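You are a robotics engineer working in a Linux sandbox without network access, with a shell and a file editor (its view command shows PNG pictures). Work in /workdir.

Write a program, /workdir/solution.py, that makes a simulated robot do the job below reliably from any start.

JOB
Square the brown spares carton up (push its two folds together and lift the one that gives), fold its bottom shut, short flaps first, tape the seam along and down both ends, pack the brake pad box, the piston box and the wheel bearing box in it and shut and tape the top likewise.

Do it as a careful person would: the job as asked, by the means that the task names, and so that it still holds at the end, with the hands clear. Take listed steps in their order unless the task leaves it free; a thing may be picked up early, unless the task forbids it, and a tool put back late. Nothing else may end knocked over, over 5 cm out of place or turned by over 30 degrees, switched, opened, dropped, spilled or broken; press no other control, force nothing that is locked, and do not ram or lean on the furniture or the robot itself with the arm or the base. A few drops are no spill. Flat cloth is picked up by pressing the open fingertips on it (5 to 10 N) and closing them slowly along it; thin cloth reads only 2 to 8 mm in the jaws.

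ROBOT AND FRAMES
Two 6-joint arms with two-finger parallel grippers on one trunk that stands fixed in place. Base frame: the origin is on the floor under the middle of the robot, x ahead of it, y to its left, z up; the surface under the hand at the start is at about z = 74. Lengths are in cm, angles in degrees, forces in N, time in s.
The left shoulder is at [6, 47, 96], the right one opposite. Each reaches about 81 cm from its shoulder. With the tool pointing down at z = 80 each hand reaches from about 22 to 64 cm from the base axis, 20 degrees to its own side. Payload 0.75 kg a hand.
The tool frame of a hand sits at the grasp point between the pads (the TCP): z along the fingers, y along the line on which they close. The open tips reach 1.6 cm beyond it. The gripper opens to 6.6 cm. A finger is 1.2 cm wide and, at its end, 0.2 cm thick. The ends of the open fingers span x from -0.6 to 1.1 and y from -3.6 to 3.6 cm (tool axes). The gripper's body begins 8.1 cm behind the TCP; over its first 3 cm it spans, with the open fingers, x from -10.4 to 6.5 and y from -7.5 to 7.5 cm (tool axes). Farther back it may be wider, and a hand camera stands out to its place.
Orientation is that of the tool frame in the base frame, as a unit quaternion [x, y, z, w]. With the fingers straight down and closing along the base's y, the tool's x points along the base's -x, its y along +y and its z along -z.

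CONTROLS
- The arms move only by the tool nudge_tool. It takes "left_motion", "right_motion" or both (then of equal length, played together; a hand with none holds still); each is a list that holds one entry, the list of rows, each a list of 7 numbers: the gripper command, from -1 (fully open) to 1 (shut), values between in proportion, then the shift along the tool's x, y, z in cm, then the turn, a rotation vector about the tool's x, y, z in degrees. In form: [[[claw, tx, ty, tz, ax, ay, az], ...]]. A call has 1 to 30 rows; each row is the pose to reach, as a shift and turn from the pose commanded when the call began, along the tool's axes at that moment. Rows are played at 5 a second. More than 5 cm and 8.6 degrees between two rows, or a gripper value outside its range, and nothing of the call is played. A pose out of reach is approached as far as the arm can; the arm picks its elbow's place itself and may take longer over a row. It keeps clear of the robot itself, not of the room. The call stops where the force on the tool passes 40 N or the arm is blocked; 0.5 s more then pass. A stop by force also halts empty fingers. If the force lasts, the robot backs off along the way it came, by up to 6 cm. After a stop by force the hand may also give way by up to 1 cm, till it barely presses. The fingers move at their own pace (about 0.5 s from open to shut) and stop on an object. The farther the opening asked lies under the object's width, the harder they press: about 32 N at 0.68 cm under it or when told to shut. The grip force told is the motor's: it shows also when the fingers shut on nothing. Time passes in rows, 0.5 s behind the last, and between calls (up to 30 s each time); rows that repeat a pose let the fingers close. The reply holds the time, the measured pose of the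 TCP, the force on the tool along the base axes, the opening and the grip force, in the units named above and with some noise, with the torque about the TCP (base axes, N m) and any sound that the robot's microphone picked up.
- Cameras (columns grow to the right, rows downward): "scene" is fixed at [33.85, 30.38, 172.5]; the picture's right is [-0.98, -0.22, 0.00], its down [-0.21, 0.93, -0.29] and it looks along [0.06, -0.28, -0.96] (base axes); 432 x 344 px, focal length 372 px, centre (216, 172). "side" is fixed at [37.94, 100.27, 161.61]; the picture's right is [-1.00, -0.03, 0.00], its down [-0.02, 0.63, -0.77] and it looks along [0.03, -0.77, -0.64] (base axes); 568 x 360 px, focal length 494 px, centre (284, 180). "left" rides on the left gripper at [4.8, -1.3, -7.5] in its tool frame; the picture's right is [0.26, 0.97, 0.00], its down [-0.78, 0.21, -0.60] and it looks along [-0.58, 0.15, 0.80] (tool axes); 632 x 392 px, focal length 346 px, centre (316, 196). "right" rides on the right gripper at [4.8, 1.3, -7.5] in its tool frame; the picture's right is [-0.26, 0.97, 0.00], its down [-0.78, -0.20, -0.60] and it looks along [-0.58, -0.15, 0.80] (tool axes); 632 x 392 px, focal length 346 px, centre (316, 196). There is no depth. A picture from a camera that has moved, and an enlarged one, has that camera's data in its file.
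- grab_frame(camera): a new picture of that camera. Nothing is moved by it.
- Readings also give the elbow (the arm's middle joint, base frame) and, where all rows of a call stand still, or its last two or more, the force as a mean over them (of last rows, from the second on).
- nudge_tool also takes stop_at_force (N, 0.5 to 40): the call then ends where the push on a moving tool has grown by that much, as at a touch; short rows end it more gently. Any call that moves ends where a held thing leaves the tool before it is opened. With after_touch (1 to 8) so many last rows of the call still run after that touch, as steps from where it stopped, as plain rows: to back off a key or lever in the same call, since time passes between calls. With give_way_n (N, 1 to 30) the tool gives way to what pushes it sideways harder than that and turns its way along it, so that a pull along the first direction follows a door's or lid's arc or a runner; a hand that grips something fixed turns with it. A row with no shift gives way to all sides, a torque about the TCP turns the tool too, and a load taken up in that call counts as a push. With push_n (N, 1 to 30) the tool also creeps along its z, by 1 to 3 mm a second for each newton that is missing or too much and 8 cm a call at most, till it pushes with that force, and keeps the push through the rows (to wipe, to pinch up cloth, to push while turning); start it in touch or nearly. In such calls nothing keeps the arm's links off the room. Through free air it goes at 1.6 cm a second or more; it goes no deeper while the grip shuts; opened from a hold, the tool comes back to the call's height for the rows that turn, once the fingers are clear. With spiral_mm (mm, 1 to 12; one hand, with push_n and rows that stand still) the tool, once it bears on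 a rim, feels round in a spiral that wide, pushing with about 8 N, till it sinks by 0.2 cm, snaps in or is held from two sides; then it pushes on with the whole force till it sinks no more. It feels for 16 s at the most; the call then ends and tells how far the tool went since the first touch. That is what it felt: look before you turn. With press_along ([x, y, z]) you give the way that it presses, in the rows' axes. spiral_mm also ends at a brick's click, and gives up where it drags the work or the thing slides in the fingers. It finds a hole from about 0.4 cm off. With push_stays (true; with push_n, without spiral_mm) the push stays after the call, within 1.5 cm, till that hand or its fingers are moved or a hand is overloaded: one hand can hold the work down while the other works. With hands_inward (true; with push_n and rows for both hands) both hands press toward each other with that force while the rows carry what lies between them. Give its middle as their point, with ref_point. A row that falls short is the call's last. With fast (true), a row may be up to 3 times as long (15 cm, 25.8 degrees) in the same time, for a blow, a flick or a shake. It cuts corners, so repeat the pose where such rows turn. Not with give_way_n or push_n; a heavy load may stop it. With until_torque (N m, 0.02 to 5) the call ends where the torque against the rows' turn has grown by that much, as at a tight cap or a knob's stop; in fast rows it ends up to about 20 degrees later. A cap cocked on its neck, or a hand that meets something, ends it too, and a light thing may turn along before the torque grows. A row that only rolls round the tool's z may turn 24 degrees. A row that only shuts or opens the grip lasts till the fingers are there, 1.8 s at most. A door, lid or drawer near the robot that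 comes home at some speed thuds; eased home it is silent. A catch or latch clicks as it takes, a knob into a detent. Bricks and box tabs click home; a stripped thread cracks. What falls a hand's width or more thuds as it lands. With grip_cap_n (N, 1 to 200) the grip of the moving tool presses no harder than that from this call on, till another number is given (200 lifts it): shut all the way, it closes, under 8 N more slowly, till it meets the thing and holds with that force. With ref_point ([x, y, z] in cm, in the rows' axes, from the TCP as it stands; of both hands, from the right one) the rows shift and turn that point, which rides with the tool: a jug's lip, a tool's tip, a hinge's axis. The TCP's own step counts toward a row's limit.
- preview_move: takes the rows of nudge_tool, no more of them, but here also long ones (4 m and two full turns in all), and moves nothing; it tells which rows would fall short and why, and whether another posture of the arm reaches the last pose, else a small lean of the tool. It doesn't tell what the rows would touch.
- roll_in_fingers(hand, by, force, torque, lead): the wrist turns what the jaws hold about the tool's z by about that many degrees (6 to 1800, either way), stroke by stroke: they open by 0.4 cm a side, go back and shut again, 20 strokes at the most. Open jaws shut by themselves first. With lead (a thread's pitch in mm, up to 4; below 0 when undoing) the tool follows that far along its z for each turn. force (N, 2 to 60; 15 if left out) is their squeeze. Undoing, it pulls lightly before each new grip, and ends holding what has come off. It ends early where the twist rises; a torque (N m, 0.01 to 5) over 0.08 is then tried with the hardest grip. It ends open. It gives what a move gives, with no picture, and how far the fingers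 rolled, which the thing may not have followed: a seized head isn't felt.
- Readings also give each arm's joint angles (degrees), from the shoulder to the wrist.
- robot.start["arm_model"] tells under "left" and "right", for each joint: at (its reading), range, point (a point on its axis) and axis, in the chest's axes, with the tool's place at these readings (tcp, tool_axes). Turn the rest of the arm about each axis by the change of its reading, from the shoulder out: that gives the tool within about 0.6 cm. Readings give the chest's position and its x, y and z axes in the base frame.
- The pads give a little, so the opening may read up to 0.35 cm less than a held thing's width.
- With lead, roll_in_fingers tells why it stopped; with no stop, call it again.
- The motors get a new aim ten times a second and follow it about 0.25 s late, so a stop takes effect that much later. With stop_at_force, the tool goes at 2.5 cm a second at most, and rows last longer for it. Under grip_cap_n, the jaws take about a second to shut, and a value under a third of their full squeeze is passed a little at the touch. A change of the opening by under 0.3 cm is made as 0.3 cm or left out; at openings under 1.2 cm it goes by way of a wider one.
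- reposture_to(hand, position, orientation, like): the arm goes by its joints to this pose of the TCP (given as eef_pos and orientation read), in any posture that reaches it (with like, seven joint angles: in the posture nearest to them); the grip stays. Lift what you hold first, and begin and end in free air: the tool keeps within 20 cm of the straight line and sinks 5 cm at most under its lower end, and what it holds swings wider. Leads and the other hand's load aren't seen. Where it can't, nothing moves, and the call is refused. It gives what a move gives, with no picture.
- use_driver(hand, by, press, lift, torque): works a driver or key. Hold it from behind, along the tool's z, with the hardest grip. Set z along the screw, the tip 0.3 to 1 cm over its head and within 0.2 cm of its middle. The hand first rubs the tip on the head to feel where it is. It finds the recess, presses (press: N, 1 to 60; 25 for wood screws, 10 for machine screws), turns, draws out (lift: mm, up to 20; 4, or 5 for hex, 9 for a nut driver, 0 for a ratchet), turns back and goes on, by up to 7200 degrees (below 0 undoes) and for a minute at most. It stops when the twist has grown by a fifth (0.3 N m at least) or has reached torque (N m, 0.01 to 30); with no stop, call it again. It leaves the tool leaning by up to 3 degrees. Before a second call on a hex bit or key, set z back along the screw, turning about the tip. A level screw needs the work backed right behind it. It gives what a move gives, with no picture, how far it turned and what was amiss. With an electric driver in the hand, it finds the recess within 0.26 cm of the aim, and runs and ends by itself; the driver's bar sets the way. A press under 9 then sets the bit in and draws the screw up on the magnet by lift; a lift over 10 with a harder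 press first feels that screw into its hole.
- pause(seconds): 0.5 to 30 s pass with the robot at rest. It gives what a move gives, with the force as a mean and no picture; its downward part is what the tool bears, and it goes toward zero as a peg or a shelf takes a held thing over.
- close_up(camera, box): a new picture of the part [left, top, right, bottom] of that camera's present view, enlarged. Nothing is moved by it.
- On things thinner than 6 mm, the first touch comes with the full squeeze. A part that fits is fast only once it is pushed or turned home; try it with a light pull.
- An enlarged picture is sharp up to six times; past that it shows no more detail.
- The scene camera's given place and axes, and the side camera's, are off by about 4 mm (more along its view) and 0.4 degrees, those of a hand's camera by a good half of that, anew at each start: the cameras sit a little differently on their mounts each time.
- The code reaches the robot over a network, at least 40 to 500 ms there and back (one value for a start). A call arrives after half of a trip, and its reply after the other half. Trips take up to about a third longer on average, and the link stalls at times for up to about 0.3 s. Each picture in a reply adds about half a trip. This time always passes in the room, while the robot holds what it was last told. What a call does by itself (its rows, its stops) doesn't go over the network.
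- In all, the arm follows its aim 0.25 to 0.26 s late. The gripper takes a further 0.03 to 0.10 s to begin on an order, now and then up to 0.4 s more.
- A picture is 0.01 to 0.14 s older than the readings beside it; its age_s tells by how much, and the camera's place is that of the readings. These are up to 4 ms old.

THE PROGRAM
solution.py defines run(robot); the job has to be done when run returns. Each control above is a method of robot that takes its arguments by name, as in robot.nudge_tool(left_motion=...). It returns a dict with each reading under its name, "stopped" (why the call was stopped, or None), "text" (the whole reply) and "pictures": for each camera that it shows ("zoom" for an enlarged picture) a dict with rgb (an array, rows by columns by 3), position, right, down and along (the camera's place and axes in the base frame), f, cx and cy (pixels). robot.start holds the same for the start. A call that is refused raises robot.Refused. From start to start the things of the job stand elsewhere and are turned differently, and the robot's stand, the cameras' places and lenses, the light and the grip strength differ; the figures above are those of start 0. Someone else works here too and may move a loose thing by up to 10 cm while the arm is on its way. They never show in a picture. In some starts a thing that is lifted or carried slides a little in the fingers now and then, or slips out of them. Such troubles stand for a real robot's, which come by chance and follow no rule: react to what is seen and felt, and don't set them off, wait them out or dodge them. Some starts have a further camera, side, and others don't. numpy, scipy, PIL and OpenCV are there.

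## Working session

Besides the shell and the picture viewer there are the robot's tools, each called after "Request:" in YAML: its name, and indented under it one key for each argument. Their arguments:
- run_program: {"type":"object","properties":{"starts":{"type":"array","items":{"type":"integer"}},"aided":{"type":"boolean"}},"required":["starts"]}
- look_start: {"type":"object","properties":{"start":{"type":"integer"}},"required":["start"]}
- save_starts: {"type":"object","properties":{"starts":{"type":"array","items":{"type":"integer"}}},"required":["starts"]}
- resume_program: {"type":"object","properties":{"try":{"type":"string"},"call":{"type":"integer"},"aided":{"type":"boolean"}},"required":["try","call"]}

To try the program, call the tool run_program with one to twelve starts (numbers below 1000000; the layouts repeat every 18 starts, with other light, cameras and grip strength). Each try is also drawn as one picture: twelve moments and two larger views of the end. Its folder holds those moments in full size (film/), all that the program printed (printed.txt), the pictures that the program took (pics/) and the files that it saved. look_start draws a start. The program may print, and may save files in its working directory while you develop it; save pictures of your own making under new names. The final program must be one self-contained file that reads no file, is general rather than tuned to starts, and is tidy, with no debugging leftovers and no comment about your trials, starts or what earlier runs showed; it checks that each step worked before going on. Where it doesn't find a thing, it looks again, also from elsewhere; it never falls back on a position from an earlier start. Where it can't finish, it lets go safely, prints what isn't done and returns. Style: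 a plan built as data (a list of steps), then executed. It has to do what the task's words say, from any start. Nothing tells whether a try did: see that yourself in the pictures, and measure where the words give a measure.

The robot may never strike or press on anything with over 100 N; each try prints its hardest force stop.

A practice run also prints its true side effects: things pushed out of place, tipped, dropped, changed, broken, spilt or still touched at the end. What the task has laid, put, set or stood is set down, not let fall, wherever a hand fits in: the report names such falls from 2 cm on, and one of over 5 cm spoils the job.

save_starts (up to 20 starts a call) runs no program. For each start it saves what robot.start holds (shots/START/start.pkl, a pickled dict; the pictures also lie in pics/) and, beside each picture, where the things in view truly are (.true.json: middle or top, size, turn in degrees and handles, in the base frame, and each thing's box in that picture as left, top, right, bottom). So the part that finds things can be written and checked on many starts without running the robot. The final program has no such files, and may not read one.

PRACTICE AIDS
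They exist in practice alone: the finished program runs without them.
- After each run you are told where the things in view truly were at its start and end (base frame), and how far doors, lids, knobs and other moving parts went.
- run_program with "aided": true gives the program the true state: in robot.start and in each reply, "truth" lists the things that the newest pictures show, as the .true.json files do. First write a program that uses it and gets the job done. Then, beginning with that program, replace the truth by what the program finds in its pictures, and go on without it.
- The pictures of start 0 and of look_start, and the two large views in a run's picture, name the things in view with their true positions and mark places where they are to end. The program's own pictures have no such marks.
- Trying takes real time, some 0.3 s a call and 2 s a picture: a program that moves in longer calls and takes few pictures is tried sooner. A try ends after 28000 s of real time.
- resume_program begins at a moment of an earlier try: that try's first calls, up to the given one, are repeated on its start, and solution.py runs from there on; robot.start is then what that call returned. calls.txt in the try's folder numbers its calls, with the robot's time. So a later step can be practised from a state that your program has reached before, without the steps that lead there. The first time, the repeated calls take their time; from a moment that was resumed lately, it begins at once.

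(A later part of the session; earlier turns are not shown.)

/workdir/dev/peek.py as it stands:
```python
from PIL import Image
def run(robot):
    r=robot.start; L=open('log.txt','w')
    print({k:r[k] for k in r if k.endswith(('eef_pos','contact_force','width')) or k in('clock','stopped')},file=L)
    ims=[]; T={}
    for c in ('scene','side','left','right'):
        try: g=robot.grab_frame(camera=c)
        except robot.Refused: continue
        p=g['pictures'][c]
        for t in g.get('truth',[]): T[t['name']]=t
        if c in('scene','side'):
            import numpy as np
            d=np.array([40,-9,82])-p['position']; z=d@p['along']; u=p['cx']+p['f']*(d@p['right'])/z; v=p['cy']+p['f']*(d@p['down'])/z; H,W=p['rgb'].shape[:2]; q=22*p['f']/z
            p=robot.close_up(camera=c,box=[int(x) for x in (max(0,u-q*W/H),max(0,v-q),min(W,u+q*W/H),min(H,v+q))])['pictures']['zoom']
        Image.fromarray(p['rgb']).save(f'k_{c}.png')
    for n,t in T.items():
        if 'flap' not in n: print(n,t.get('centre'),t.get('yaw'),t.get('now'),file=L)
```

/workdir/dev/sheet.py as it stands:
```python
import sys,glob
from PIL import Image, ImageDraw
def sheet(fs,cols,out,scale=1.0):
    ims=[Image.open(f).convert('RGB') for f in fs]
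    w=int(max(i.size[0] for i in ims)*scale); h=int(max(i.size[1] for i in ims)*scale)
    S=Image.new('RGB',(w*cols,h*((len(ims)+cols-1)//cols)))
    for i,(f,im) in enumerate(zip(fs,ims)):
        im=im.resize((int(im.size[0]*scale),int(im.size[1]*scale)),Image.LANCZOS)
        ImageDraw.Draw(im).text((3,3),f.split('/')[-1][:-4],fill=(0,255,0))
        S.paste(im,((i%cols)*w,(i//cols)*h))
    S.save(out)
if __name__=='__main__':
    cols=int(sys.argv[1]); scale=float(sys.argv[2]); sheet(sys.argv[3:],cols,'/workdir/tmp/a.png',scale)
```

```bash
cd /workdir
awk '$2>640 && $2<900 {printf "%s:%.0f%s ", $1,$2,substr($4,1,1)=="g"?"g":""}' runs/161_start151/calls.txt; ls runs/161_start151/film | tr '\n' ' '; ls runs/161_start151/pics | grep png | awk -F_ '$1>280 && $1<440' | tr '\n' ' '; sed -n 1,39p src/g_things.py;  sed -n 100,154p src/g_things.py
```

```text
256:645 257:648 258:650 259:652 260:658 261:658 262:660 263:660g 264:662 265:668 266:670 267:672 268:674 269:675 270:680 271:681 272:681g 273:685 274:686 275:686g 276:690 277:690 278:691g 279:697 280:698 281:699g 282:702 283:702 284:703g 285:708 286:709 287:710g 288:713 289:714 290:715g 291:717 292:718 293:718g 294:721 295:722 296:722g 297:725 298:727 299:730 300:731 301:731g 302:733 303:734 304:734g 305:740 306:741 307:741g 308:742 309:743 310:744g 311:749 312:750 313:750g 314:753 315:754 316:755g 317:758 318:759 319:759g 320:762 321:763 322:763g 323:766 324:767 325:767g 326:770 327:772 328:775 329:776 330:776g 331:779 332:780 333:780g 334:786 335:787 336:787g 337:788 338:789 339:790g 340:795 341:796 342:796g 343:800 344:801 345:801g 346:804 347:805 348:806g 349:808 350:809 351:810g 352:812 353:813 354:813g 355:818 356:819 357:820g 358:822 359:824 360:826 361:833 362:836 363:837 364:838g 365:840 366:842 367:844 368:847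 369:848 370:849g 371:851 372:854 373:856 374:858 375:858g 376:860 377:862 378:862g 379:868 380:869 381:869g 382:870 383:871 384:872g 385:877 386:878 387:878g 388:881 389:882 390:883g 391:886 392:887 393:887g 394:890 395:891 396:891g 397:894 398:895 399:895g 00_0s.png 01_36s.png 02_76s.png 03_121s.png 04_178s.png 05_255s.png 06_405s.png 07_562s.png 08_734s.png 09_862s.png 10_1014s.png 11_1153s.png 284_right.png 288_right.png 310_right.png 319_left.png 322_right.png 325_right.png 329_right.png 332_left.png 335_right.png 338_left.png 341_left.png 344_left.png 349_left.png 352_right.png 356_right.png 359_left.png 362_right.png 365_right.png 368_left.png 371_left.png 374_left.png 380_left.png 383_right.png 386_right.png 389_left.png 392_right.png 395_right.png 398_left.png 401_left.png 404_left.png 408_left.png 415_left.png 421_left.png 426_left.png 430_right.png 433_right.png 436_left.png 439_right.png 
# --------------------------------------------------------------------------- the things of the job
CARTON, GUN, BRAKE, PISTON, BEARING = 'carton', 'tape gun', 'brake pad box', 'piston box', 'wheel bearing box'
BOXES = {BRAKE: ('red', (9, 5, 3)), PISTON: ('blue', (7.5, 5.4, 5.2)), BEARING: ('yellow', (8, 4.6, 2.8))}
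LYING, BOTTOM_UP, UPRIGHT = 'lying', 'bottom up', 'upright'
MIDDLES = {BOTTOM_UP: 12.55, UPRIGHT: 5.35}         # height of the middle of the standing carton's walls
FLAT, SQUARE = 2, 68                                # angles between the walls: when flat, and the least that will do
CREASED, PRESSED = 28, 51                           # to where a flap springs back, from creasing and from lying flat

# The gun lies on its side plate. Its axes run from the handle to the roller, to the side of the roll, and up.
GUN_MASS, GUN_MIDDLE, ROLLER = 0.4, vec(11, 1.5, 2.9), vec(23.75, -3.55, 2.9)
HANDLE = [CORNERS * (6.5, 1, 1.6) + (0.5, 0, 2.9), CORNERS * (0.75, 1, 0.85) + (6.25, 0, 1.15)]
PLATE = vec(*[(u, v, w) for u, v in ((5.5, -1.2), (5.5, 3.8), (16.2, 3.8), (24, -2.8), (23.4, -3.6)) for w in (0, 0.3)])
ROLL = [vec(*[(u, v, w) for u, v in outline for w in (0.5, 5.3)]) for outline in
        ([(13 + 5 * cos(a), 2.95 + 5 * sin(a)) for a in range(0, 360, 15)], [(16.6, 6.4), (23, -4.2)])]
HUB = vec(13, 2.95, 2.9)
PLATE_DOWN, PLATE_UP, ON_ROLL, ON_BACK = (0, 0), (180, -3), (-90, -21), (90, -7)    # how it may rest: its roll and pitch
PIN = vec(1.2, 0, 0.9)                              # the point of the pads about which a held thing swings
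PINCH = vec(1, 0, 0.9)                              # the point of the hanging gun that lies there

# The carton's stance, the angle between its walls, and the angles by which its upper flaps are folded in.
Form = namedtuple('Form', 'stance wall shorts front back', defaults=(90, 0, 0, 0))


class Thing:
    """Something of the job, as it was last seen. Its form is what may differ about its shape, a list of convex hulls."""
    directions = range(-180, 180, 20)       # in which it is sought
    firmness = 150                          # the least number of pixels that have to pin it down
    play = 0.08                             # the share of its pixels that may speak against its place

    def __init__(self, name, colours, form):
        self.name, self.colours, self.form, self.spot = name, colours, form, None
        self.fresh = False                  # whether it was left alone since it was seen

    @property
    def shape(self):
        return self.shape_of(self.form)

    @property

    def rested(self, points, form):
        origin, axes = self.resting(form)
        return origin + points @ axes.T

    def shape_of(self, form):
        return [self.rested(hull, form) for hull in HANDLE + ROLL]

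    def variants(self, form):
        return self.likely

    def mask(self, view, spot, form):
        plate, = spot.holds([self.rested(PLATE, form)])
        hides = (view.place - plate[0]) @ (plate[1] - plate[0]) < 0
        return np.uint8(super().mask(view, spot, form) > cover(view, [plate] * int(hides)))


class Box(Thing):
    """Its form is its length, width and height as it stands: on its bottom, its side or its end."""
    directions, firmness = range(0, 180, 30), 20

    @property
    def balls(self):
        length, width, height = self.form
        return vec(*[(u * length, 0, height / 2, math.hypot(width, height) / 2) for u in (-0.3, 0, 0.3)])

    def shape_of(self, form):
        return [(CORNERS + Z) * form / 2]

    def variants(self, form):
        length, width, height = BOXES[self.name][1]
        return [(length, width, height), (width, height, length)] + [(length, height, width)] * (width - height > 0.5)


class Hold(namedtuple('Hold', 'thing pinch pivot')):
    """How a thing sits in the fingers: its own point that the pads pinch, and the angle by which it has swung down."""

    @cached_property
    def axes(self):
        return leaning(X, self.pivot).T

    def points(self, own):
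        """Points of the thing in the tool's axes."""
        return PIN + (own - self.pinch) @ self.axes.T

    def moved(self, along, up, swing):
        return Hold(self.thing, self.pinch + (along, 0, up), self.pivot + swing)

    @cached_property
    def balls(self):
        return np.c_[self.points(self.thing.balls[:, :3]), self.thing.balls[:, 3]]


def blocks_round(spot, hulls):
    return [Block(spot.at(*(hull.max(0) + hull.min(0)) / 2), spot.axes, np.ptp(hull, axis=0) / 2) for hull in hulls]
```

```bash
cd /workdir && R=runs/161_start151; awk '$2>530 && $2<646 {printf "%s:%.1f%s ", $1,$2,substr($4,1,1)=="g"?"g":""}' $R/calls.txt; ls $R/pics | grep png | awk -F_ '$1>255 && $1<290' | tr '\n' ' '; python3 dev/sheet.py 3 0.6 $R/film/07* $R/pics/284_right.png $R/pics/288_right.png $R/pics/310_right.png $R/pics/319_left.png $R/film/08*
```

```text
214:532.1 215:533.1 216:533.5g 217:540.5 218:543.5 219:544.6 220:544.9g 221:549.9 222:555.4 223:555.7g 224:556.2g 225:558.2 226:561.8 227:565.0 228:567.3 229:569.3 230:570.4 231:570.7g 232:575.9 233:576.9 234:577.2g 235:581.3 236:581.6g 237:583.8 238:586.2 239:591.2 240:591.5g 241:599.2 242:601.7 243:602.0g 244:606.2 245:607.2 246:608.3 247:612.1 248:614.9 249:616.9 250:619.0 251:621.0 252:625.4 253:632.3 254:634.3 255:637.9 256:644.8 259_left.png 263_right.png 266_left.png 267_right.png 275_right.png 278_right.png 280_right.png 284_right.png 288_right.png 
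```

View /workdir/tmp/a.png

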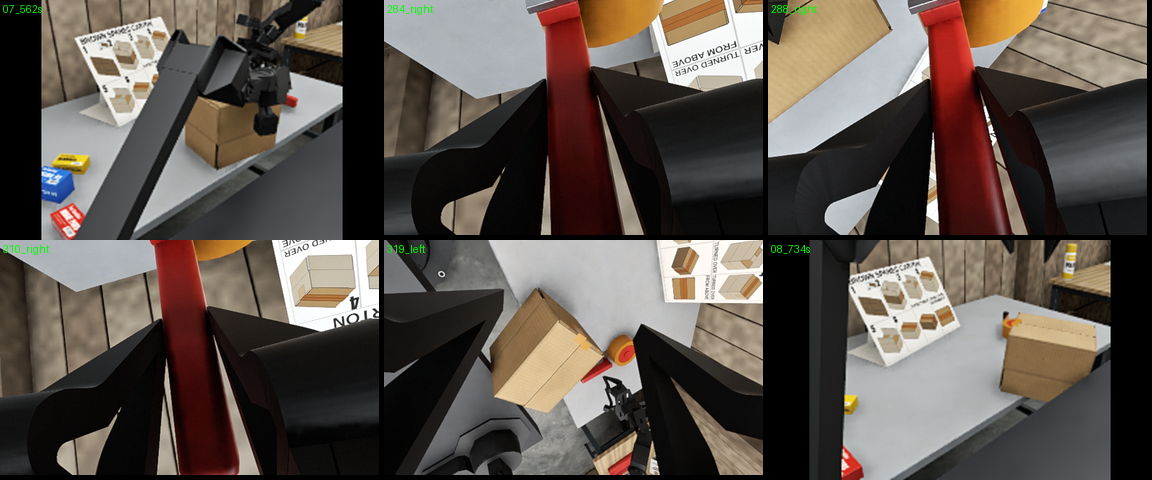

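```bash
cd /workdir && sed 's/np.array(\[40,-9,82\])/np.array([41,-5,93])/; s/q=22/q=16/' dev/peek.py > solution.py && sed -i "s/t.get('now'),file/t.get('now'),t.get('handles'),file/" solution.py
```

```text
(no output)
```

Request:
resume_program:
  try: "161_start151"
  call: 251
  aided: true

```text
start 151: the program ran to its end; ended at 624 s after 6 calls; force stops 0; side effects: spares carton back bottom is still touched; spares carton front bottom is still touched; spares gun is still touched; picture: runs/162_start151/film.png
truly, at the start (base frame, cm): brown spares carton middle [47.7, -10.1, 74.2], turned -103.0 degrees; brake pad box middle [37.7, 9.3, 75.5], turned 137.0 degrees; brown spares carton inside top [43.4, -9.1, 81.8], turned -103.0 degrees; piston box middle [56.2, 9.7, 76.6], turned -161.0 degrees; wheel bearing box middle [59.7, 22.7, 75.4], turned -140.0 degrees; brown spares carton front bottom flap middle [39.1, -8.1, 74.2], turned to 0.0 degrees (shut 90.0, open 0.0); brown spares carton left bottom flap middle [40.2, -5.3, 74.8], turned to 0.0 degrees (shut 90.0, open 0.0); brown spares carton back bottom flap middle [35.7, -22.7, 75.1], turned to 0.0 degrees (shut 90.0, open 0.0); brown spares carton left wall middle [48.4, -7.2, 74.8], turned to 2.0 degrees (shut 90.0, open 0.0); brown spares carton back wall middle [44.4, -24.7, 75.1], turned to 178.0 degrees (shut 90.0, open 0.0); brown spares carton right bottom flap middle [35.4, -25.7, 74.4], turned to -0.0 degrees (shut 90.0, open 0.0); brown spares carton right wall middle [43.7, -27.7, 74.4], turned to 2.0 degrees (shut 90.0, open 0.0); brown spares carton left top flap middle [56.7, -9.1, 74.8], turned to 0.0 degrees (shut 90.0, open 0.0); brown spares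 carton front top flap middle [56.4, -12.1, 74.2], turned to 0.0 degrees (shut 90.0, open 0.0); brown spares carton back top flap middle [53.0, -26.7, 75.1], turned to 0.0 degrees (shut 90.0, open 0.0); brown spares carton right top flap middle [52.0, -29.6, 74.4], turned to -0.0 degrees (shut 90.0, open 0.0)
truly, at the end (base frame, cm): brown spares carton middle [31.8, -14.4, 86.6], turned -101.0 degrees; brake pad box middle [39.3, 32.1, 75.5], turned -180.0 degrees; brown spares carton inside top [39.3, -15.8, 91.1], turned -101.0 degrees; piston box middle [53.3, 30.2, 76.6], turned -150.0 degrees; wheel bearing box middle [59.7, 22.7, 75.4], turned -140.0 degrees; brown spares carton front bottom flap middle [35.5, -15.1, 91.7], turned to 89.5 degrees (shut 90.0, open 0.0); brown spares carton back bottom flap middle [43.1, -16.5, 91.7], turned to 90.3 degrees (shut 90.0, open 0.0); brown spares carton right bottom flap middle [38.0, -22.5, 91.3], turned to 90.0 degrees (shut 90.0, open 0.0); brown spares carton left bottom flap middle [40.6, -9.0, 91.3], turned to 90.0 degrees (shut 90.0, open 0.0); brown spares carton back wall middle [46.9, -17.2, 86.6], turned to 90.1 degrees (shut 90.0, open 0.0); brown spares carton right wall middle [37.4, -26.3, 86.6], turned to 90.0 degrees (shut 90.0, open 0.0); red tape gun middle [42.7, -2.7, 102.0], turned 86.0 degrees; brown spares carton left wall middle [41.3, -5.3, 86.6], turned to 90.0 degrees (shut 90.0, open 0.0); brown spares carton front top flap middle [31.8, -14.4, 77.8], turned to 1.5 degrees (shut 90.0, open 0.0); brown spares carton back top flap middle [46.9, -17.2, 77.8], turned to -0.1 degrees (shut 90.0, open 0.0); brown spares carton right top flap middle [37.3, -26.3, 78.2], turned to -0.0 degrees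 (shut 90.0, open 0.0)
truly, parts that move: brown spares carton front bottom flap turns from 90 (shut) to 0 (open) degrees: 0 at the start, 0 to 90.3 on the way, 89.5 at the end; brown spares carton left bottom flap turns from 90 (shut) to 0 (open) degrees: 0 at the start, 0 to 113.4 on the way, 90 at the end; brown spares carton back bottom flap turns from 90 (shut) to 0 (open) degrees: 0 at the start, 0 to 90.4 on the way, 90.3 at the end; brown spares carton left wall turns from 90 (shut) to 0 (open) degrees: 2 at the start, 2 to 134.5 on the way, 90 at the end; brown spares carton back wall turns from 90 (shut) to 0 (open) degrees: 178 at the start, 45.5 to 178 on the way, 90.1 at the end; brown spares carton right bottom flap turns from 90 (shut) to 0 (open) degrees: -0 at the start, -0 to 114.9 on the way, 90 at the end; brown spares carton right wall turns from 90 (shut) to 0 (open) degrees: 2 at the start, 2 to 134.5 on the way, 90 at the end; brown spares carton left top flap turns from 90 (shut) to 0 (open) degrees: 0 at the start, 0 to 0 on the way, 0 at the end
```

Request:
resume_program:
  try: "161_start151"
  call: 253
  aided: true

```text
start 151: the program ran to its end; ended at 636 s after 6 calls; force stops 0; side effects: spares carton back bottom is still touched; spares carton front bottom is still touched; spares gun is still touched; picture: runs/163_start151/film.png
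truly, at the start (base frame, cm): brown spares carton middle [47.7, -10.1, 74.2], turned -103.0 degrees; brake pad box middle [37.7, 9.3, 75.5], turned 137.0 degrees; brown spares carton inside top [43.4, -9.1, 81.8], turned -103.0 degrees; piston box middle [56.2, 9.7, 76.6], turned -161.0 degrees; wheel bearing box middle [59.7, 22.7, 75.4], turned -140.0 degrees; brown spares carton front bottom flap middle [39.1, -8.1, 74.2], turned to 0.0 degrees (shut 90.0, open 0.0); brown spares carton left bottom flap middle [40.2, -5.3, 74.8], turned to 0.0 degrees (shut 90.0, open 0.0); brown spares carton back bottom flap middle [35.7, -22.7, 75.1], turned to 0.0 degrees (shut 90.0, open 0.0); brown spares carton left wall middle [48.4, -7.2, 74.8], turned to 2.0 degrees (shut 90.0, open 0.0); brown spares carton back wall middle [44.4, -24.7, 75.1], turned to 178.0 degrees (shut 90.0, open 0.0); brown spares carton right bottom flap middle [35.4, -25.7, 74.4], turned to -0.0 degrees (shut 90.0, open 0.0); brown spares carton right wall middle [43.7, -27.7, 74.4], turned to 2.0 degrees (shut 90.0, open 0.0); brown spares carton left top flap middle [56.7, -9.1, 74.8], turned to 0.0 degrees (shut 90.0, open 0.0); brown spares carton front top flap middle [56.4, -12.1, 74.2], turned to 0.0 degrees (shut 90.0, open 0.0); brown spares carton back top flap middle [53.0, -26.7, 75.1], turned to 0.0 degrees (shut 90.0, open 0.0); brown spares carton right top flap middle [52.0, -29.6, 74.4], turned to -0.0 degrees (shut 90.0, open 0.0)
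truly, at the end (base frame, cm): brown spares carton middle [31.7, -14.4, 86.6], turned -101.0 degrees; brake pad box middle [39.3, 32.1, 75.5], turned -180.0 degrees; brown spares carton inside top [39.3, -15.8, 91.1], turned -101.0 degrees; piston box middle [53.3, 30.2, 76.6], turned -150.0 degrees; wheel bearing box middle [59.7, 22.7, 75.4], turned -140.0 degrees; brown spares carton front bottom flap middle [35.5, -15.1, 91.7], turned to 89.6 degrees (shut 90.0, open 0.0); brown spares carton back bottom flap middle [43.1, -16.5, 91.7], turned to 90.3 degrees (shut 90.0, open 0.0); brown spares carton right bottom flap middle [38.0, -22.5, 91.3], turned to 90.0 degrees (shut 90.0, open 0.0); brown spares carton left bottom flap middle [40.6, -9.0, 91.3], turned to 90.0 degrees (shut 90.0, open 0.0); brown spares carton back wall middle [46.9, -17.2, 86.6], turned to 90.0 degrees (shut 90.0, open 0.0); brown spares carton right wall middle [37.4, -26.3, 86.6], turned to 90.0 degrees (shut 90.0, open 0.0); red tape gun middle [41.6, -6.4, 107.5], turned 82.0 degrees; brown spares carton left wall middle [41.3, -5.3, 86.6], turned to 90.0 degrees (shut 90.0, open 0.0); brown spares carton front top flap middle [31.8, -14.4, 77.8], turned to 1.5 degrees (shut 90.0, open 0.0); brown spares carton back top flap middle [46.9, -17.2, 77.8], turned to -0.1 degrees (shut 90.0, open 0.0); brown spares carton right top flap middle [37.3, -26.3, 78.2], turned to -0.0 degrees (shut 90.0, open 0.0)
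truly, parts that move: brown spares carton front bottom flap turns from 90 (shut) to 0 (open) degrees: 0 at the start, 0 to 89.6 on the way, 89.6 at the end; brown spares carton left bottom flap turns from 90 (shut) to 0 (open) degrees: 0 at the start, 0 to 90 on the way, 90 at the end; brown spares carton back bottom flap turns from 90 (shut) to 0 (open) degrees: 0 at the start, 0 to 90.3 on the way, 90.3 at the end; brown spares carton left wall turns from 90 (shut) to 0 (open) degrees: 2 at the start, 2 to 90 on the way, 90 at the end; brown spares carton back wall turns from 90 (shut) to 0 (open) degrees: 178 at the start, 90 to 178 on the way, 90 at the end; brown spares carton right bottom flap turns from 90 (shut) to 0 (open) degrees: -0 at the start, -0 to 90 on the way, 90 at the end; brown spares carton right wall turns from 90 (shut) to 0 (open) degrees: 2 at the start, 2 to 90 on the way, 90 at the end; brown spares carton left top flap turns from 90 (shut) to 0 (open) degrees: 0 at the start, 0 to 0 on the way, 0 at the end
```

```bash
cd /workdir && cp old/final_161.py solution.py; grep -hv "box\|leaflet\|inside" runs/16[23]_start151/log.txt; python3 dev/sheet.py 3 0.8 runs/162_start151/k_{scene,side,left}.png runs/163_start151/k_{scene,side,left}.png
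```

```text
{'stopped': None, 'clock': 621.0, 'left_eef_pos': [39.82, -15.14, 92.21], 'left_contact_force': [1.2, -3.1, 20.4], 'left_gripper_width': 0.0, 'right_eef_pos': [41.09, -6.77, 110.75], 'right_contact_force': [-4.1, -1.3, -10.6], 'right_gripper_width': 2.59}
brown spares carton [31.8, -14.4, 86.6] -101.0 None None
brown spares carton back wall [46.9, -17.2, 86.6] None 90.1 None
brown spares carton right wall [37.4, -26.3, 86.6] None 90.0 None
red tape gun [42.7, -2.7, 102.0] 86.0 None [[42.2, -6.6, 110.6]]
brown spares carton left wall [41.3, -5.3, 86.6] None 90.0 None
{'stopped': None, 'clock': 632.3, 'left_eef_pos': [39.82, -15.13, 92.2], 'left_contact_force': [1.0, -2.7, 20.5], 'left_gripper_width': 0.0, 'right_eef_pos': [39.49, -12.11, 115.52], 'right_contact_force': [5.6, 8.4, 1.1], 'right_gripper_width': 2.21}
brown spares carton [31.7, -14.4, 86.6] -101.0 None None
brown spares carton back wall [46.9, -17.2, 86.6] None 90.0 None
brown spares carton right wall [37.4, -26.3, 86.6] None 90.0 None
red tape gun [41.6, -6.4, 107.5] 82.0 None [[40.7, -11.9, 115.2]]
brown spares carton left wall [41.3, -5.3, 86.6] None 90.0 None
```

View /workdir/tmp/a.png

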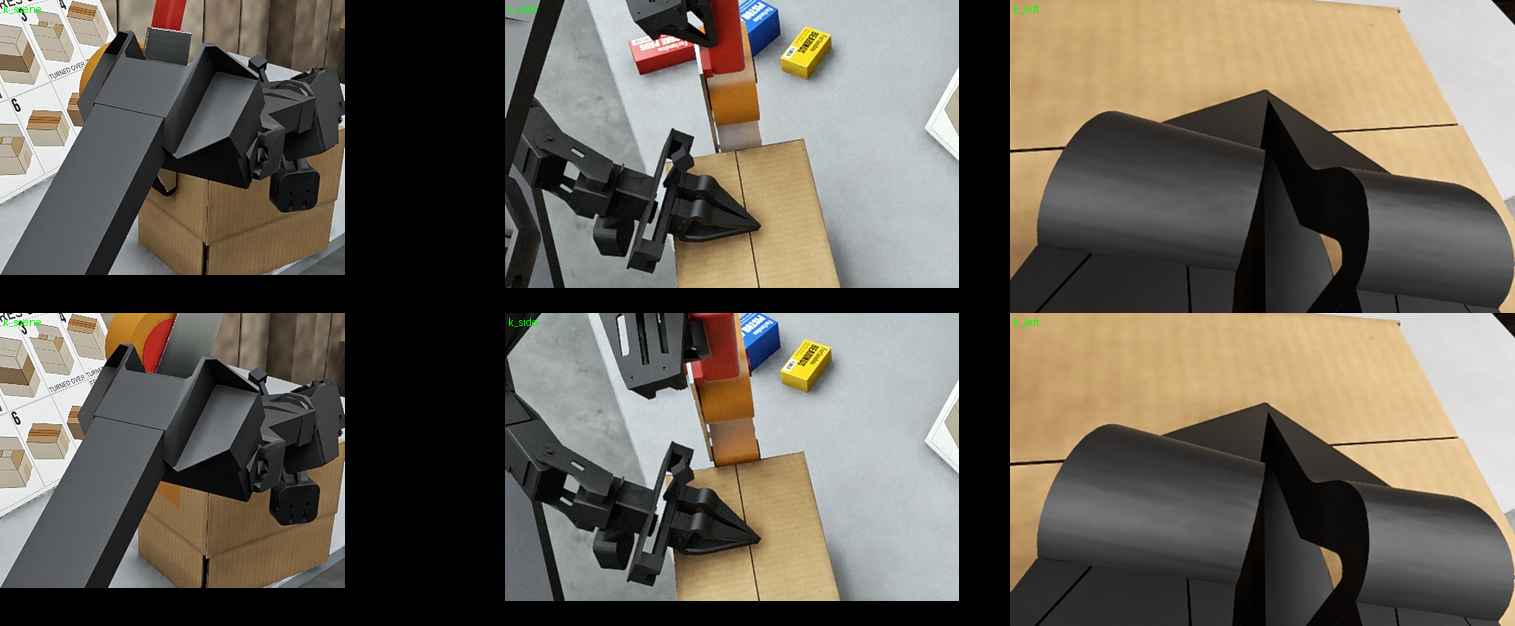

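```bash
cd /workdir && sed -i "s/k in('clock','stopped')/k in('clock','stopped','heard')/; s/t.get('now'),file/t.get('now'),t.get('handles'),file/" dev/peek.py; sed 's/np.array(\[40,-9,82\])/np.array([38,-18,93])/; s/q=22/q=18/' dev/peek.py > solution.py
```

```text
(no output)
```

Request:
resume_program:
  try: "161_start151"
  call: 257
  aided: true

```text
start 151: the program ran to its end; ended at 652 s after 6 calls; force stops 0; side effects: spares carton right is still touched; spares carton front bottom is still touched; spares gun is still touched; picture: runs/164_start151/film.png
truly, at the start (base frame, cm): brown spares carton middle [47.7, -10.1, 74.2], turned -103.0 degrees; brake pad box middle [37.7, 9.3, 75.5], turned 137.0 degrees; brown spares carton inside top [43.4, -9.1, 81.8], turned -103.0 degrees; piston box middle [56.2, 9.7, 76.6], turned -161.0 degrees; wheel bearing box middle [59.7, 22.7, 75.4], turned -140.0 degrees; brown spares carton front bottom flap middle [39.1, -8.1, 74.2], turned to 0.0 degrees (shut 90.0, open 0.0); brown spares carton left bottom flap middle [40.2, -5.3, 74.8], turned to 0.0 degrees (shut 90.0, open 0.0); brown spares carton back bottom flap middle [35.7, -22.7, 75.1], turned to 0.0 degrees (shut 90.0, open 0.0); brown spares carton left wall middle [48.4, -7.2, 74.8], turned to 2.0 degrees (shut 90.0, open 0.0); brown spares carton back wall middle [44.4, -24.7, 75.1], turned to 178.0 degrees (shut 90.0, open 0.0); brown spares carton right bottom flap middle [35.4, -25.7, 74.4], turned to -0.0 degrees (shut 90.0, open 0.0); brown spares carton right wall middle [43.7, -27.7, 74.4], turned to 2.0 degrees (shut 90.0, open 0.0); brown spares carton left top flap middle [56.7, -9.1, 74.8], turned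 to 0.0 degrees (shut 90.0, open 0.0); brown spares carton front top flap middle [56.4, -12.1, 74.2], turned to 0.0 degrees (shut 90.0, open 0.0); brown spares carton back top flap middle [53.0, -26.7, 75.1], turned to 0.0 degrees (shut 90.0, open 0.0); brown spares carton right top flap middle [52.0, -29.6, 74.4], turned to -0.0 degrees (shut 90.0, open 0.0)
truly, at the end (base frame, cm): brown spares carton middle [26.4, -17.5, 86.3], turned -150.0 degrees; brake pad box middle [39.3, 32.1, 75.5], turned -180.0 degrees; brown spares carton inside top [30.1, -23.8, 91.4], turned -150.0 degrees; piston box middle [53.3, 30.2, 76.6], turned -150.0 degrees; wheel bearing box middle [59.7, 22.7, 75.4], turned -140.0 degrees; brown spares carton left bottom flap middle [35.7, -20.4, 91.6], turned to 89.7 degrees (shut 90.0, open 0.0); brown spares carton front bottom flap middle [28.1, -20.5, 91.7], turned to 89.6 degrees (shut 90.0, open 0.0); brown spares carton left wall middle [39.2, -18.9, 87.0], turned to 87.4 degrees (shut 90.0, open 0.0); red tape gun middle [40.5, -29.8, 104.5], turned 40.0 degrees; brown spares carton back bottom flap middle [31.5, -27.4, 92.4], turned to 89.6 degrees (shut 90.0, open 0.0); brown spares carton right bottom flap middle [24.0, -27.6, 91.7], turned to 89.7 degrees (shut 90.0, open 0.0); brown spares carton front top flap middle [27.2, -18.9, 77.6], turned to 12.7 degrees (shut 90.0, open 0.0); brown spares carton left top flap middle [39.6, -19.5, 78.5], turned to 0.0 degrees (shut 90.0, open 0.0); brown spares carton back wall middle [33.6, -31.1, 87.6], turned to 92.6 degrees (shut 90.0, open 0.0); brown spares carton right wall middle [20.8, -29.7, 87.0], turned to 87.4 degrees (shut 90.0, open 0.0); brown spares carton back top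 flap middle [33.9, -31.7, 78.7], turned to 0.8 degrees (shut 90.0, open 0.0)
truly, parts that move: brown spares carton front bottom flap turns from 90 (shut) to 0 (open) degrees: 0 at the start, 0 to 89.6 on the way, 89.6 at the end; brown spares carton left bottom flap turns from 90 (shut) to 0 (open) degrees: 0 at the start, 0 to 90 on the way, 89.7 at the end; brown spares carton back bottom flap turns from 90 (shut) to 0 (open) degrees: 0 at the start, 0 to 90.3 on the way, 89.6 at the end; brown spares carton left wall turns from 90 (shut) to 0 (open) degrees: 2 at the start, 2 to 90 on the way, 87.4 at the end; brown spares carton back wall turns from 90 (shut) to 0 (open) degrees: 178 at the start, 90 to 178 on the way, 92.6 at the end; brown spares carton right bottom flap turns from 90 (shut) to 0 (open) degrees: -0 at the start, -0 to 90 on the way, 89.7 at the end; brown spares carton right wall turns from 90 (shut) to 0 (open) degrees: 2 at the start, 2 to 90 on the way, 87.4 at the end; brown spares carton left top flap turns from 90 (shut) to 0 (open) degrees: 0 at the start, 0 to 0 on the way, 0 at the end
```

```bash
cd /workdir && cp old/final_161.py solution.py; grep -hv "box\|leaflet\|inside" runs/164_start151/log.txt; python3 dev/sheet.py 3 0.8 runs/164_start151/k_{scene,side,left}.png
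```

```text
{'stopped': None, 'clock': 648.2, 'left_eef_pos': [33.03, -13.34, 92.61], 'left_contact_force': [-0.2, 0.5, 16.9], 'left_gripper_width': 0.0, 'right_eef_pos': [35.72, -34.22, 112.44], 'right_contact_force': [4.3, 1.5, -2.4], 'right_gripper_width': 2.18, 'heard': 'snap'}
brown spares carton [26.4, -17.5, 86.3] -150.0 None None
brown spares carton left wall [39.2, -18.9, 87.0] None 87.4 None
red tape gun [40.5, -29.8, 104.5] 40.0 None [[36.8, -34.3, 112.0]]
brown spares carton back wall [33.6, -31.1, 87.6] None 92.6 None
brown spares carton right wall [20.8, -29.7, 87.0] None 87.4 None
```

View /workdir/tmp/a.png

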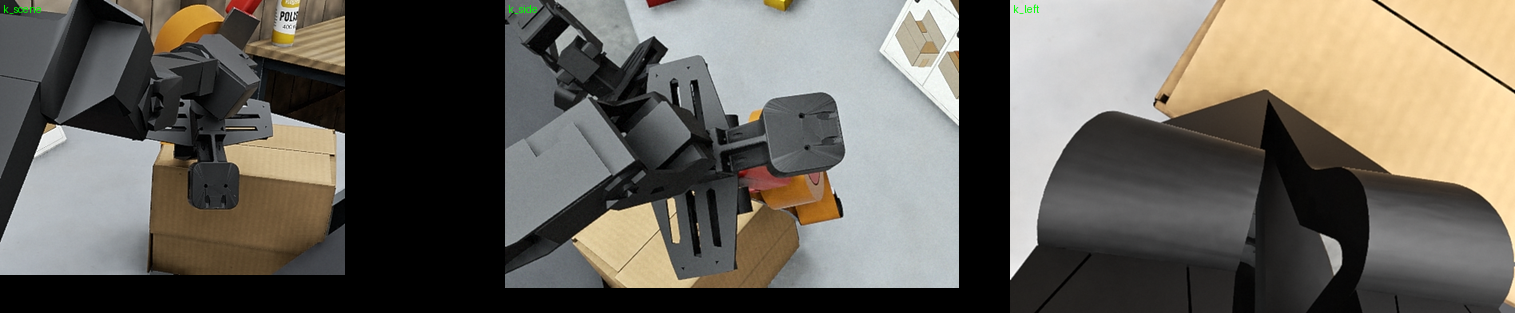

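```bash
cd /workdir && wc -l src/*.py && cat src/h_find.py
```

```text
   133 src/a_geom.py
   266 src/b_arm.py
   150 src/c_room.py
   132 src/d_cal.py
    83 src/e_fit.py
   102 src/f_look.py
   154 src/g_things.py
   202 src/h_find.py
    91 src/i_poses.py
   667 src/j_job.py
    30 src/y_plan.py
    12 src/z_run.py
  2022 total

# --------------------------------------------------------------------------- finding things
# Places on the table to look at, in two rounds.
SURVEY = ([('right', 44, -52), ('left', 42, -2), ('left', 50, 16), ('left', 42, 34), ('right', 42, -16)],
          [('right', 56, -32), ('right', 34, -64), ('left', 32, 14), ('left', 56, 36), ('right', 54, 0)])
CLEARLY = 700                               # pixels by which another form has to fit better
GRID = np.stack([*np.mgrid[10:80, -70:75], np.full((70, 145), LEVEL)], axis=-1)


class Watcher(Looker):
    """Finds the things of the job by fitting their shapes to pictures of the hand cameras."""

    def __init__(self, robot):
        super().__init__(robot)
        self.carton, self.gun = Carton(CARTON, ['card'], Form(LYING, FLAT)), Gun(GUN, ['red', 'tape'], PLATE_DOWN)
        boxes = [Box(name, [colour], size) for name, (colour, size) in BOXES.items()]
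        self.things = {thing.name: thing for thing in (self.carton, self.gun, *boxes)}
        self.bare = np.zeros(GRID.shape[:2], bool)

    @property
    def loose_boxes(self):
        """The boxes that stand on the table."""
        return [self.things[name] for name in BOXES if name in self.blocks]

    def put(self, thing, spot, form=None):
        thing.spot, thing.form = spot, form or thing.form
        self.blocks[thing.name] = blocks_round(spot, thing.shape)

    def scores(self, thing, views, expected=()):
        """How each pixel speaks for the thing. What may hide it does not speak against it, and what may
        share its colour speaks for it only where it is expected."""
        others = [hull for name in self.things if name != thing.name for hull in hulls_of(self.blocks.get(name, []), 0.3)]
        scores = []
        for view in views:
            depth = ((np.vstack(expected) - view.place) @ view.axes[:, 2]).mean() if expected else np.inf
            before = cover(view, [hull for hull in others if ((hull - view.place) @ view.axes[:, 2]).min() < depth])
            score = likeness(view, thing.colours)
            score[(score < 0) & (view.hidden | before > 0) | (view.hidden > 0) & (view.tints[2] < 0.28)] = 0
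            foreign = view.hidden | view.backdrop | cover(view, others)
            score[(score > 0) & (foreign > cv2.dilate(cover(view, expected), PLAY))] = 0
            scores.append(filled(score) if thing.name in BOXES else score)
        return scores

    def match(self, thing, views):
        """Fits a thing where it was, and then wherever its colour shows. Tells whether it was found."""
        scores = self.scores(thing, views)

        def masks(form, x, y, direction):
            return [thing.mask(view, spot_at(x, y, direction, LEVEL), form) for view in views]

        def guesses():
            if thing.spot:
                yield thing.form, *thing.spot.middle[:2], heading(thing.spot.along)
            spots = [(view, patch) for view, score in zip(views, scores) for patch in patches(score)]
            middles = {form: thing.middle(form) for form in thing.likely}
            yield from sorted(((form, *(view.on_level(patch[None], LEVEL + middle[2])[0] - about_z(angle) @ middle)[:2], angle)
                               for (form, middle), (view, patch), angle in product(middles.items(), spots, thing.directions)),
                              key=lambda guess: -merit(scores, masks(*guess)))[:3 + len(middles)]

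        for best, *guess in guesses():
            form, fits = None, {best: Fit(scores, partial(masks, best), guess, (1, 1, 4))}
            while best != form:
                form, values = best, fits[best].values
                others = sorted(set(thing.variants(form)) - set(fits), key=lambda other: -merit(scores, masks(other, *values)))
                fits.update({other: Fit(scores, partial(masks, other), values, (0.5, 0.5, 2)) for other in others[:3]})
                best = max(fits, key=lambda other: fits[other].best + CLEARLY * (other == form))
            spot = spot_at(*fits[form].values, LEVEL)
            in_view = any(cover(view, [spot.at(*thing.middle(form))[None]]).any() for view in views)
            if in_view and self.convinces(thing, form, fits):
                self.put(thing, spot, form)
                thing.fresh = True
                return True
        return False

    def convinces(self, thing, form, fits):
        return fits[form].misfit < 0.12 and fits[form].firmness((0.6, 0.6, 4)) > thing.firmness

    def survey(self, things=None):
        """Looks the table over till the things are found."""
        missing, views = list(things or self.things.values()), []
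        for places in SURVEY:
            for hand, x, y in places:
                views += self.views_over(hand, vec(x, y, LEVEL))
            missing = [thing for thing in missing if not self.match(thing, views)]
            self.map_table(views)
            if not missing:
                self.blocks.pop('unknown', None)
                return views
        raise Trouble(f'the {missing[0].name} was not found')

    def locate(self, thing, more=()):
        """Looks at a thing from above, and elsewhere if it is not there. Returns the views."""
        hands = HANDS if thing is self.carton else ['left' if thing.spot.middle[1] > 0 else 'right']
        for swing, height in ((0, 40), (-35, 46)):
            target = thing.spot.at(*thing.middle(thing.form))
            views = [view for hand in hands for view in self.views_over(hand, target, height, 15, swing * SIDES[hand])]
            if views and self.match(thing, [*views, *more]):
                for box in self.loose_boxes if thing is self.carton else []:
                    box.fresh = box.fresh and not self.doubted(box, views)
                return [*views, *more]
        return self.survey([thing])

    def measure_wall(self, views):
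        """Fits the angle of the lying carton's walls finely, to close pictures of its two folds."""
        carton = self.carton
        scores = self.scores(carton, views, carton.spot.holds(carton.shape))

        def placed(along, wall):
            return Spot(carton.spot.at(along), carton.spot.along), carton.form._replace(wall=wall)

        def masks(*values):
            return [carton.mask(view, *placed(*values)) for view in views]

        self.put(carton, *placed(*Fit(scores, masks, (0, carton.form.wall), (0.2, 1.5)).values))

    def rule_out(self, views, **angles):
        """Tells whether the views speak against these angles of the carton's flaps."""
        carton, scores = self.carton, self.scores(self.carton, views)
        seen, other = (merit(scores, [carton.mask(view, carton.spot, form) for view in views])
                       for form in (carton.form, carton.form._replace(**angles)))
        return seen - other > 120

    def see(self, thing):
        if not thing.fresh:
            self.locate(thing)

    def confirm(self, thing, *hands):
        """Checks, from where the hands stand, that a thing has not been moved. Returns the views."""
        thing.fresh, views = False, [self.snap(hand) for hand in hands]
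        if self.doubted(thing, views):
            raise Trouble(f'the {thing.name} is not where it was seen')
        return views

    def doubted(self, thing, views):
        wrong, seen = self.dissent(thing, views)
        return wrong > thing.play * seen + 100

    def dissent(self, thing, views):
        """How many pixels speak plainly against the thing's place, and how many show anything of that place."""
        scores = self.scores(thing, views, thing.spot.holds(thing.shape))

        def counts(form):
            wrong = seen = 0
            for view, score in zip(views, scores):
                inside = thing.mask(view, thing.spot, form)
                wrong += (score[cv2.erode(inside, PLAY) > 0] < -0.5).sum() + (score[cv2.dilate(inside, PLAY) == 0] > 0.5).sum()
                seen += (np.abs(score[inside > 0]) > 0.5).sum()
            return wrong, seen

        return min(map(counts, [thing.form] + thing.variants(thing.form) * (thing is self.carton)))

    def see_hold(self, hand):
        """Finds how the held thing sits now: it may have slid and swung between the pads. Returns the change."""
        arm, view = self.arms[hand], self.snap(hand)
        hold, (p, R) = arm.hold, view.tool
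        if self.width(hand) < 1:
            raise Trouble(f'the {hold.thing.name} has slipped from the fingers')

        def placed(hulls, along=0, up=0, swing=0, give=0, aside=0):
            return [p + hold.moved(along, up, swing).points(hull + aside * Y) @ (R @ turn(X, give)).T for hull in hulls]

        def whole(*values):
            return [cover(view, placed(hold.thing.shape, *values))]

        def handle_and_roll(*values):
            plate, handle, roll = (cover(view, placed(hulls, *values)) for hulls in ([PLATE], HANDLE, ROLL))
            return [np.uint8(handle > plate), np.uint8(roll > plate | handle)]

        def doubt(along, up, swing, give, aside):
            """The picture tells little of a slide along the line of sight, and things seldom slide."""
            if hold.thing is self.gun:
                return 250 * np.square(hold.pinch + (along, 0, up) - PINCH).sum()
            return np.square([along, up, give, aside]) @ (400, 400, 10, 3000)

        if hold.thing is self.gun:
            tape = likeness(view, ['tape'])
            scores, masks = [redness(view), tape * ((tape > 0) | (view.tints[2] < 1.1))], handle_and_roll
        else:
            scores, masks = self.scores(hold.thing, [view], placed(hold.thing.shape)), whole
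        fit = max((Fit(scores, masks, (0, 0, swing, 0, 0), (0.3, 0.3, 3, 1, 0.1), doubt) for swing in (0, -9, 9)),
                  key=lambda fit: fit.best)
        self.last_fit = fit
        if fit.misfit > 0.2:
            raise Trouble(f'the {hold.thing.name} could not be made out in the fingers')
        arm.hold = hold.moved(*fit.values[:3])
        return fit.values[:3]

    def map_table(self, views):
        """Notes where the table top shows, or has a thing of the job on it."""
        things = [hull for name in self.things for hull in hulls_of(self.blocks.get(name, []), 1)]
        for view in views:
            _, strength, light = view.tints
            plain = (strength < 0.06) & (light > 0.8) & (view.hidden == 0) & (view.backdrop == 0)
            plain = np.uint8(plain) | cover(view, things)
            self.bare |= cv2.remap(plain, np.float32(view.pixels(GRID)), None, cv2.INTER_NEAREST) > 0

    def table_round(self, points):
        """How far the table is known to reach beyond all of these points."""
        patch = cv2.connectedComponents(cv2.morphologyEx(np.uint8(self.bare), cv2.MORPH_CLOSE, np.ones((3, 3))))[1]
        table = np.pad(np.uint8(patch == np.bincount(patch[patch > 0]).argmax()), 1)
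        cells = np.clip(np.rint(points - GRID[0, 0])[:, :2].astype(int) + 1, 0, np.array(table.shape) - 1)
        return cv2.distanceTransform(table, cv2.DIST_L2, 5)[tuple(cells.T)].min()
```

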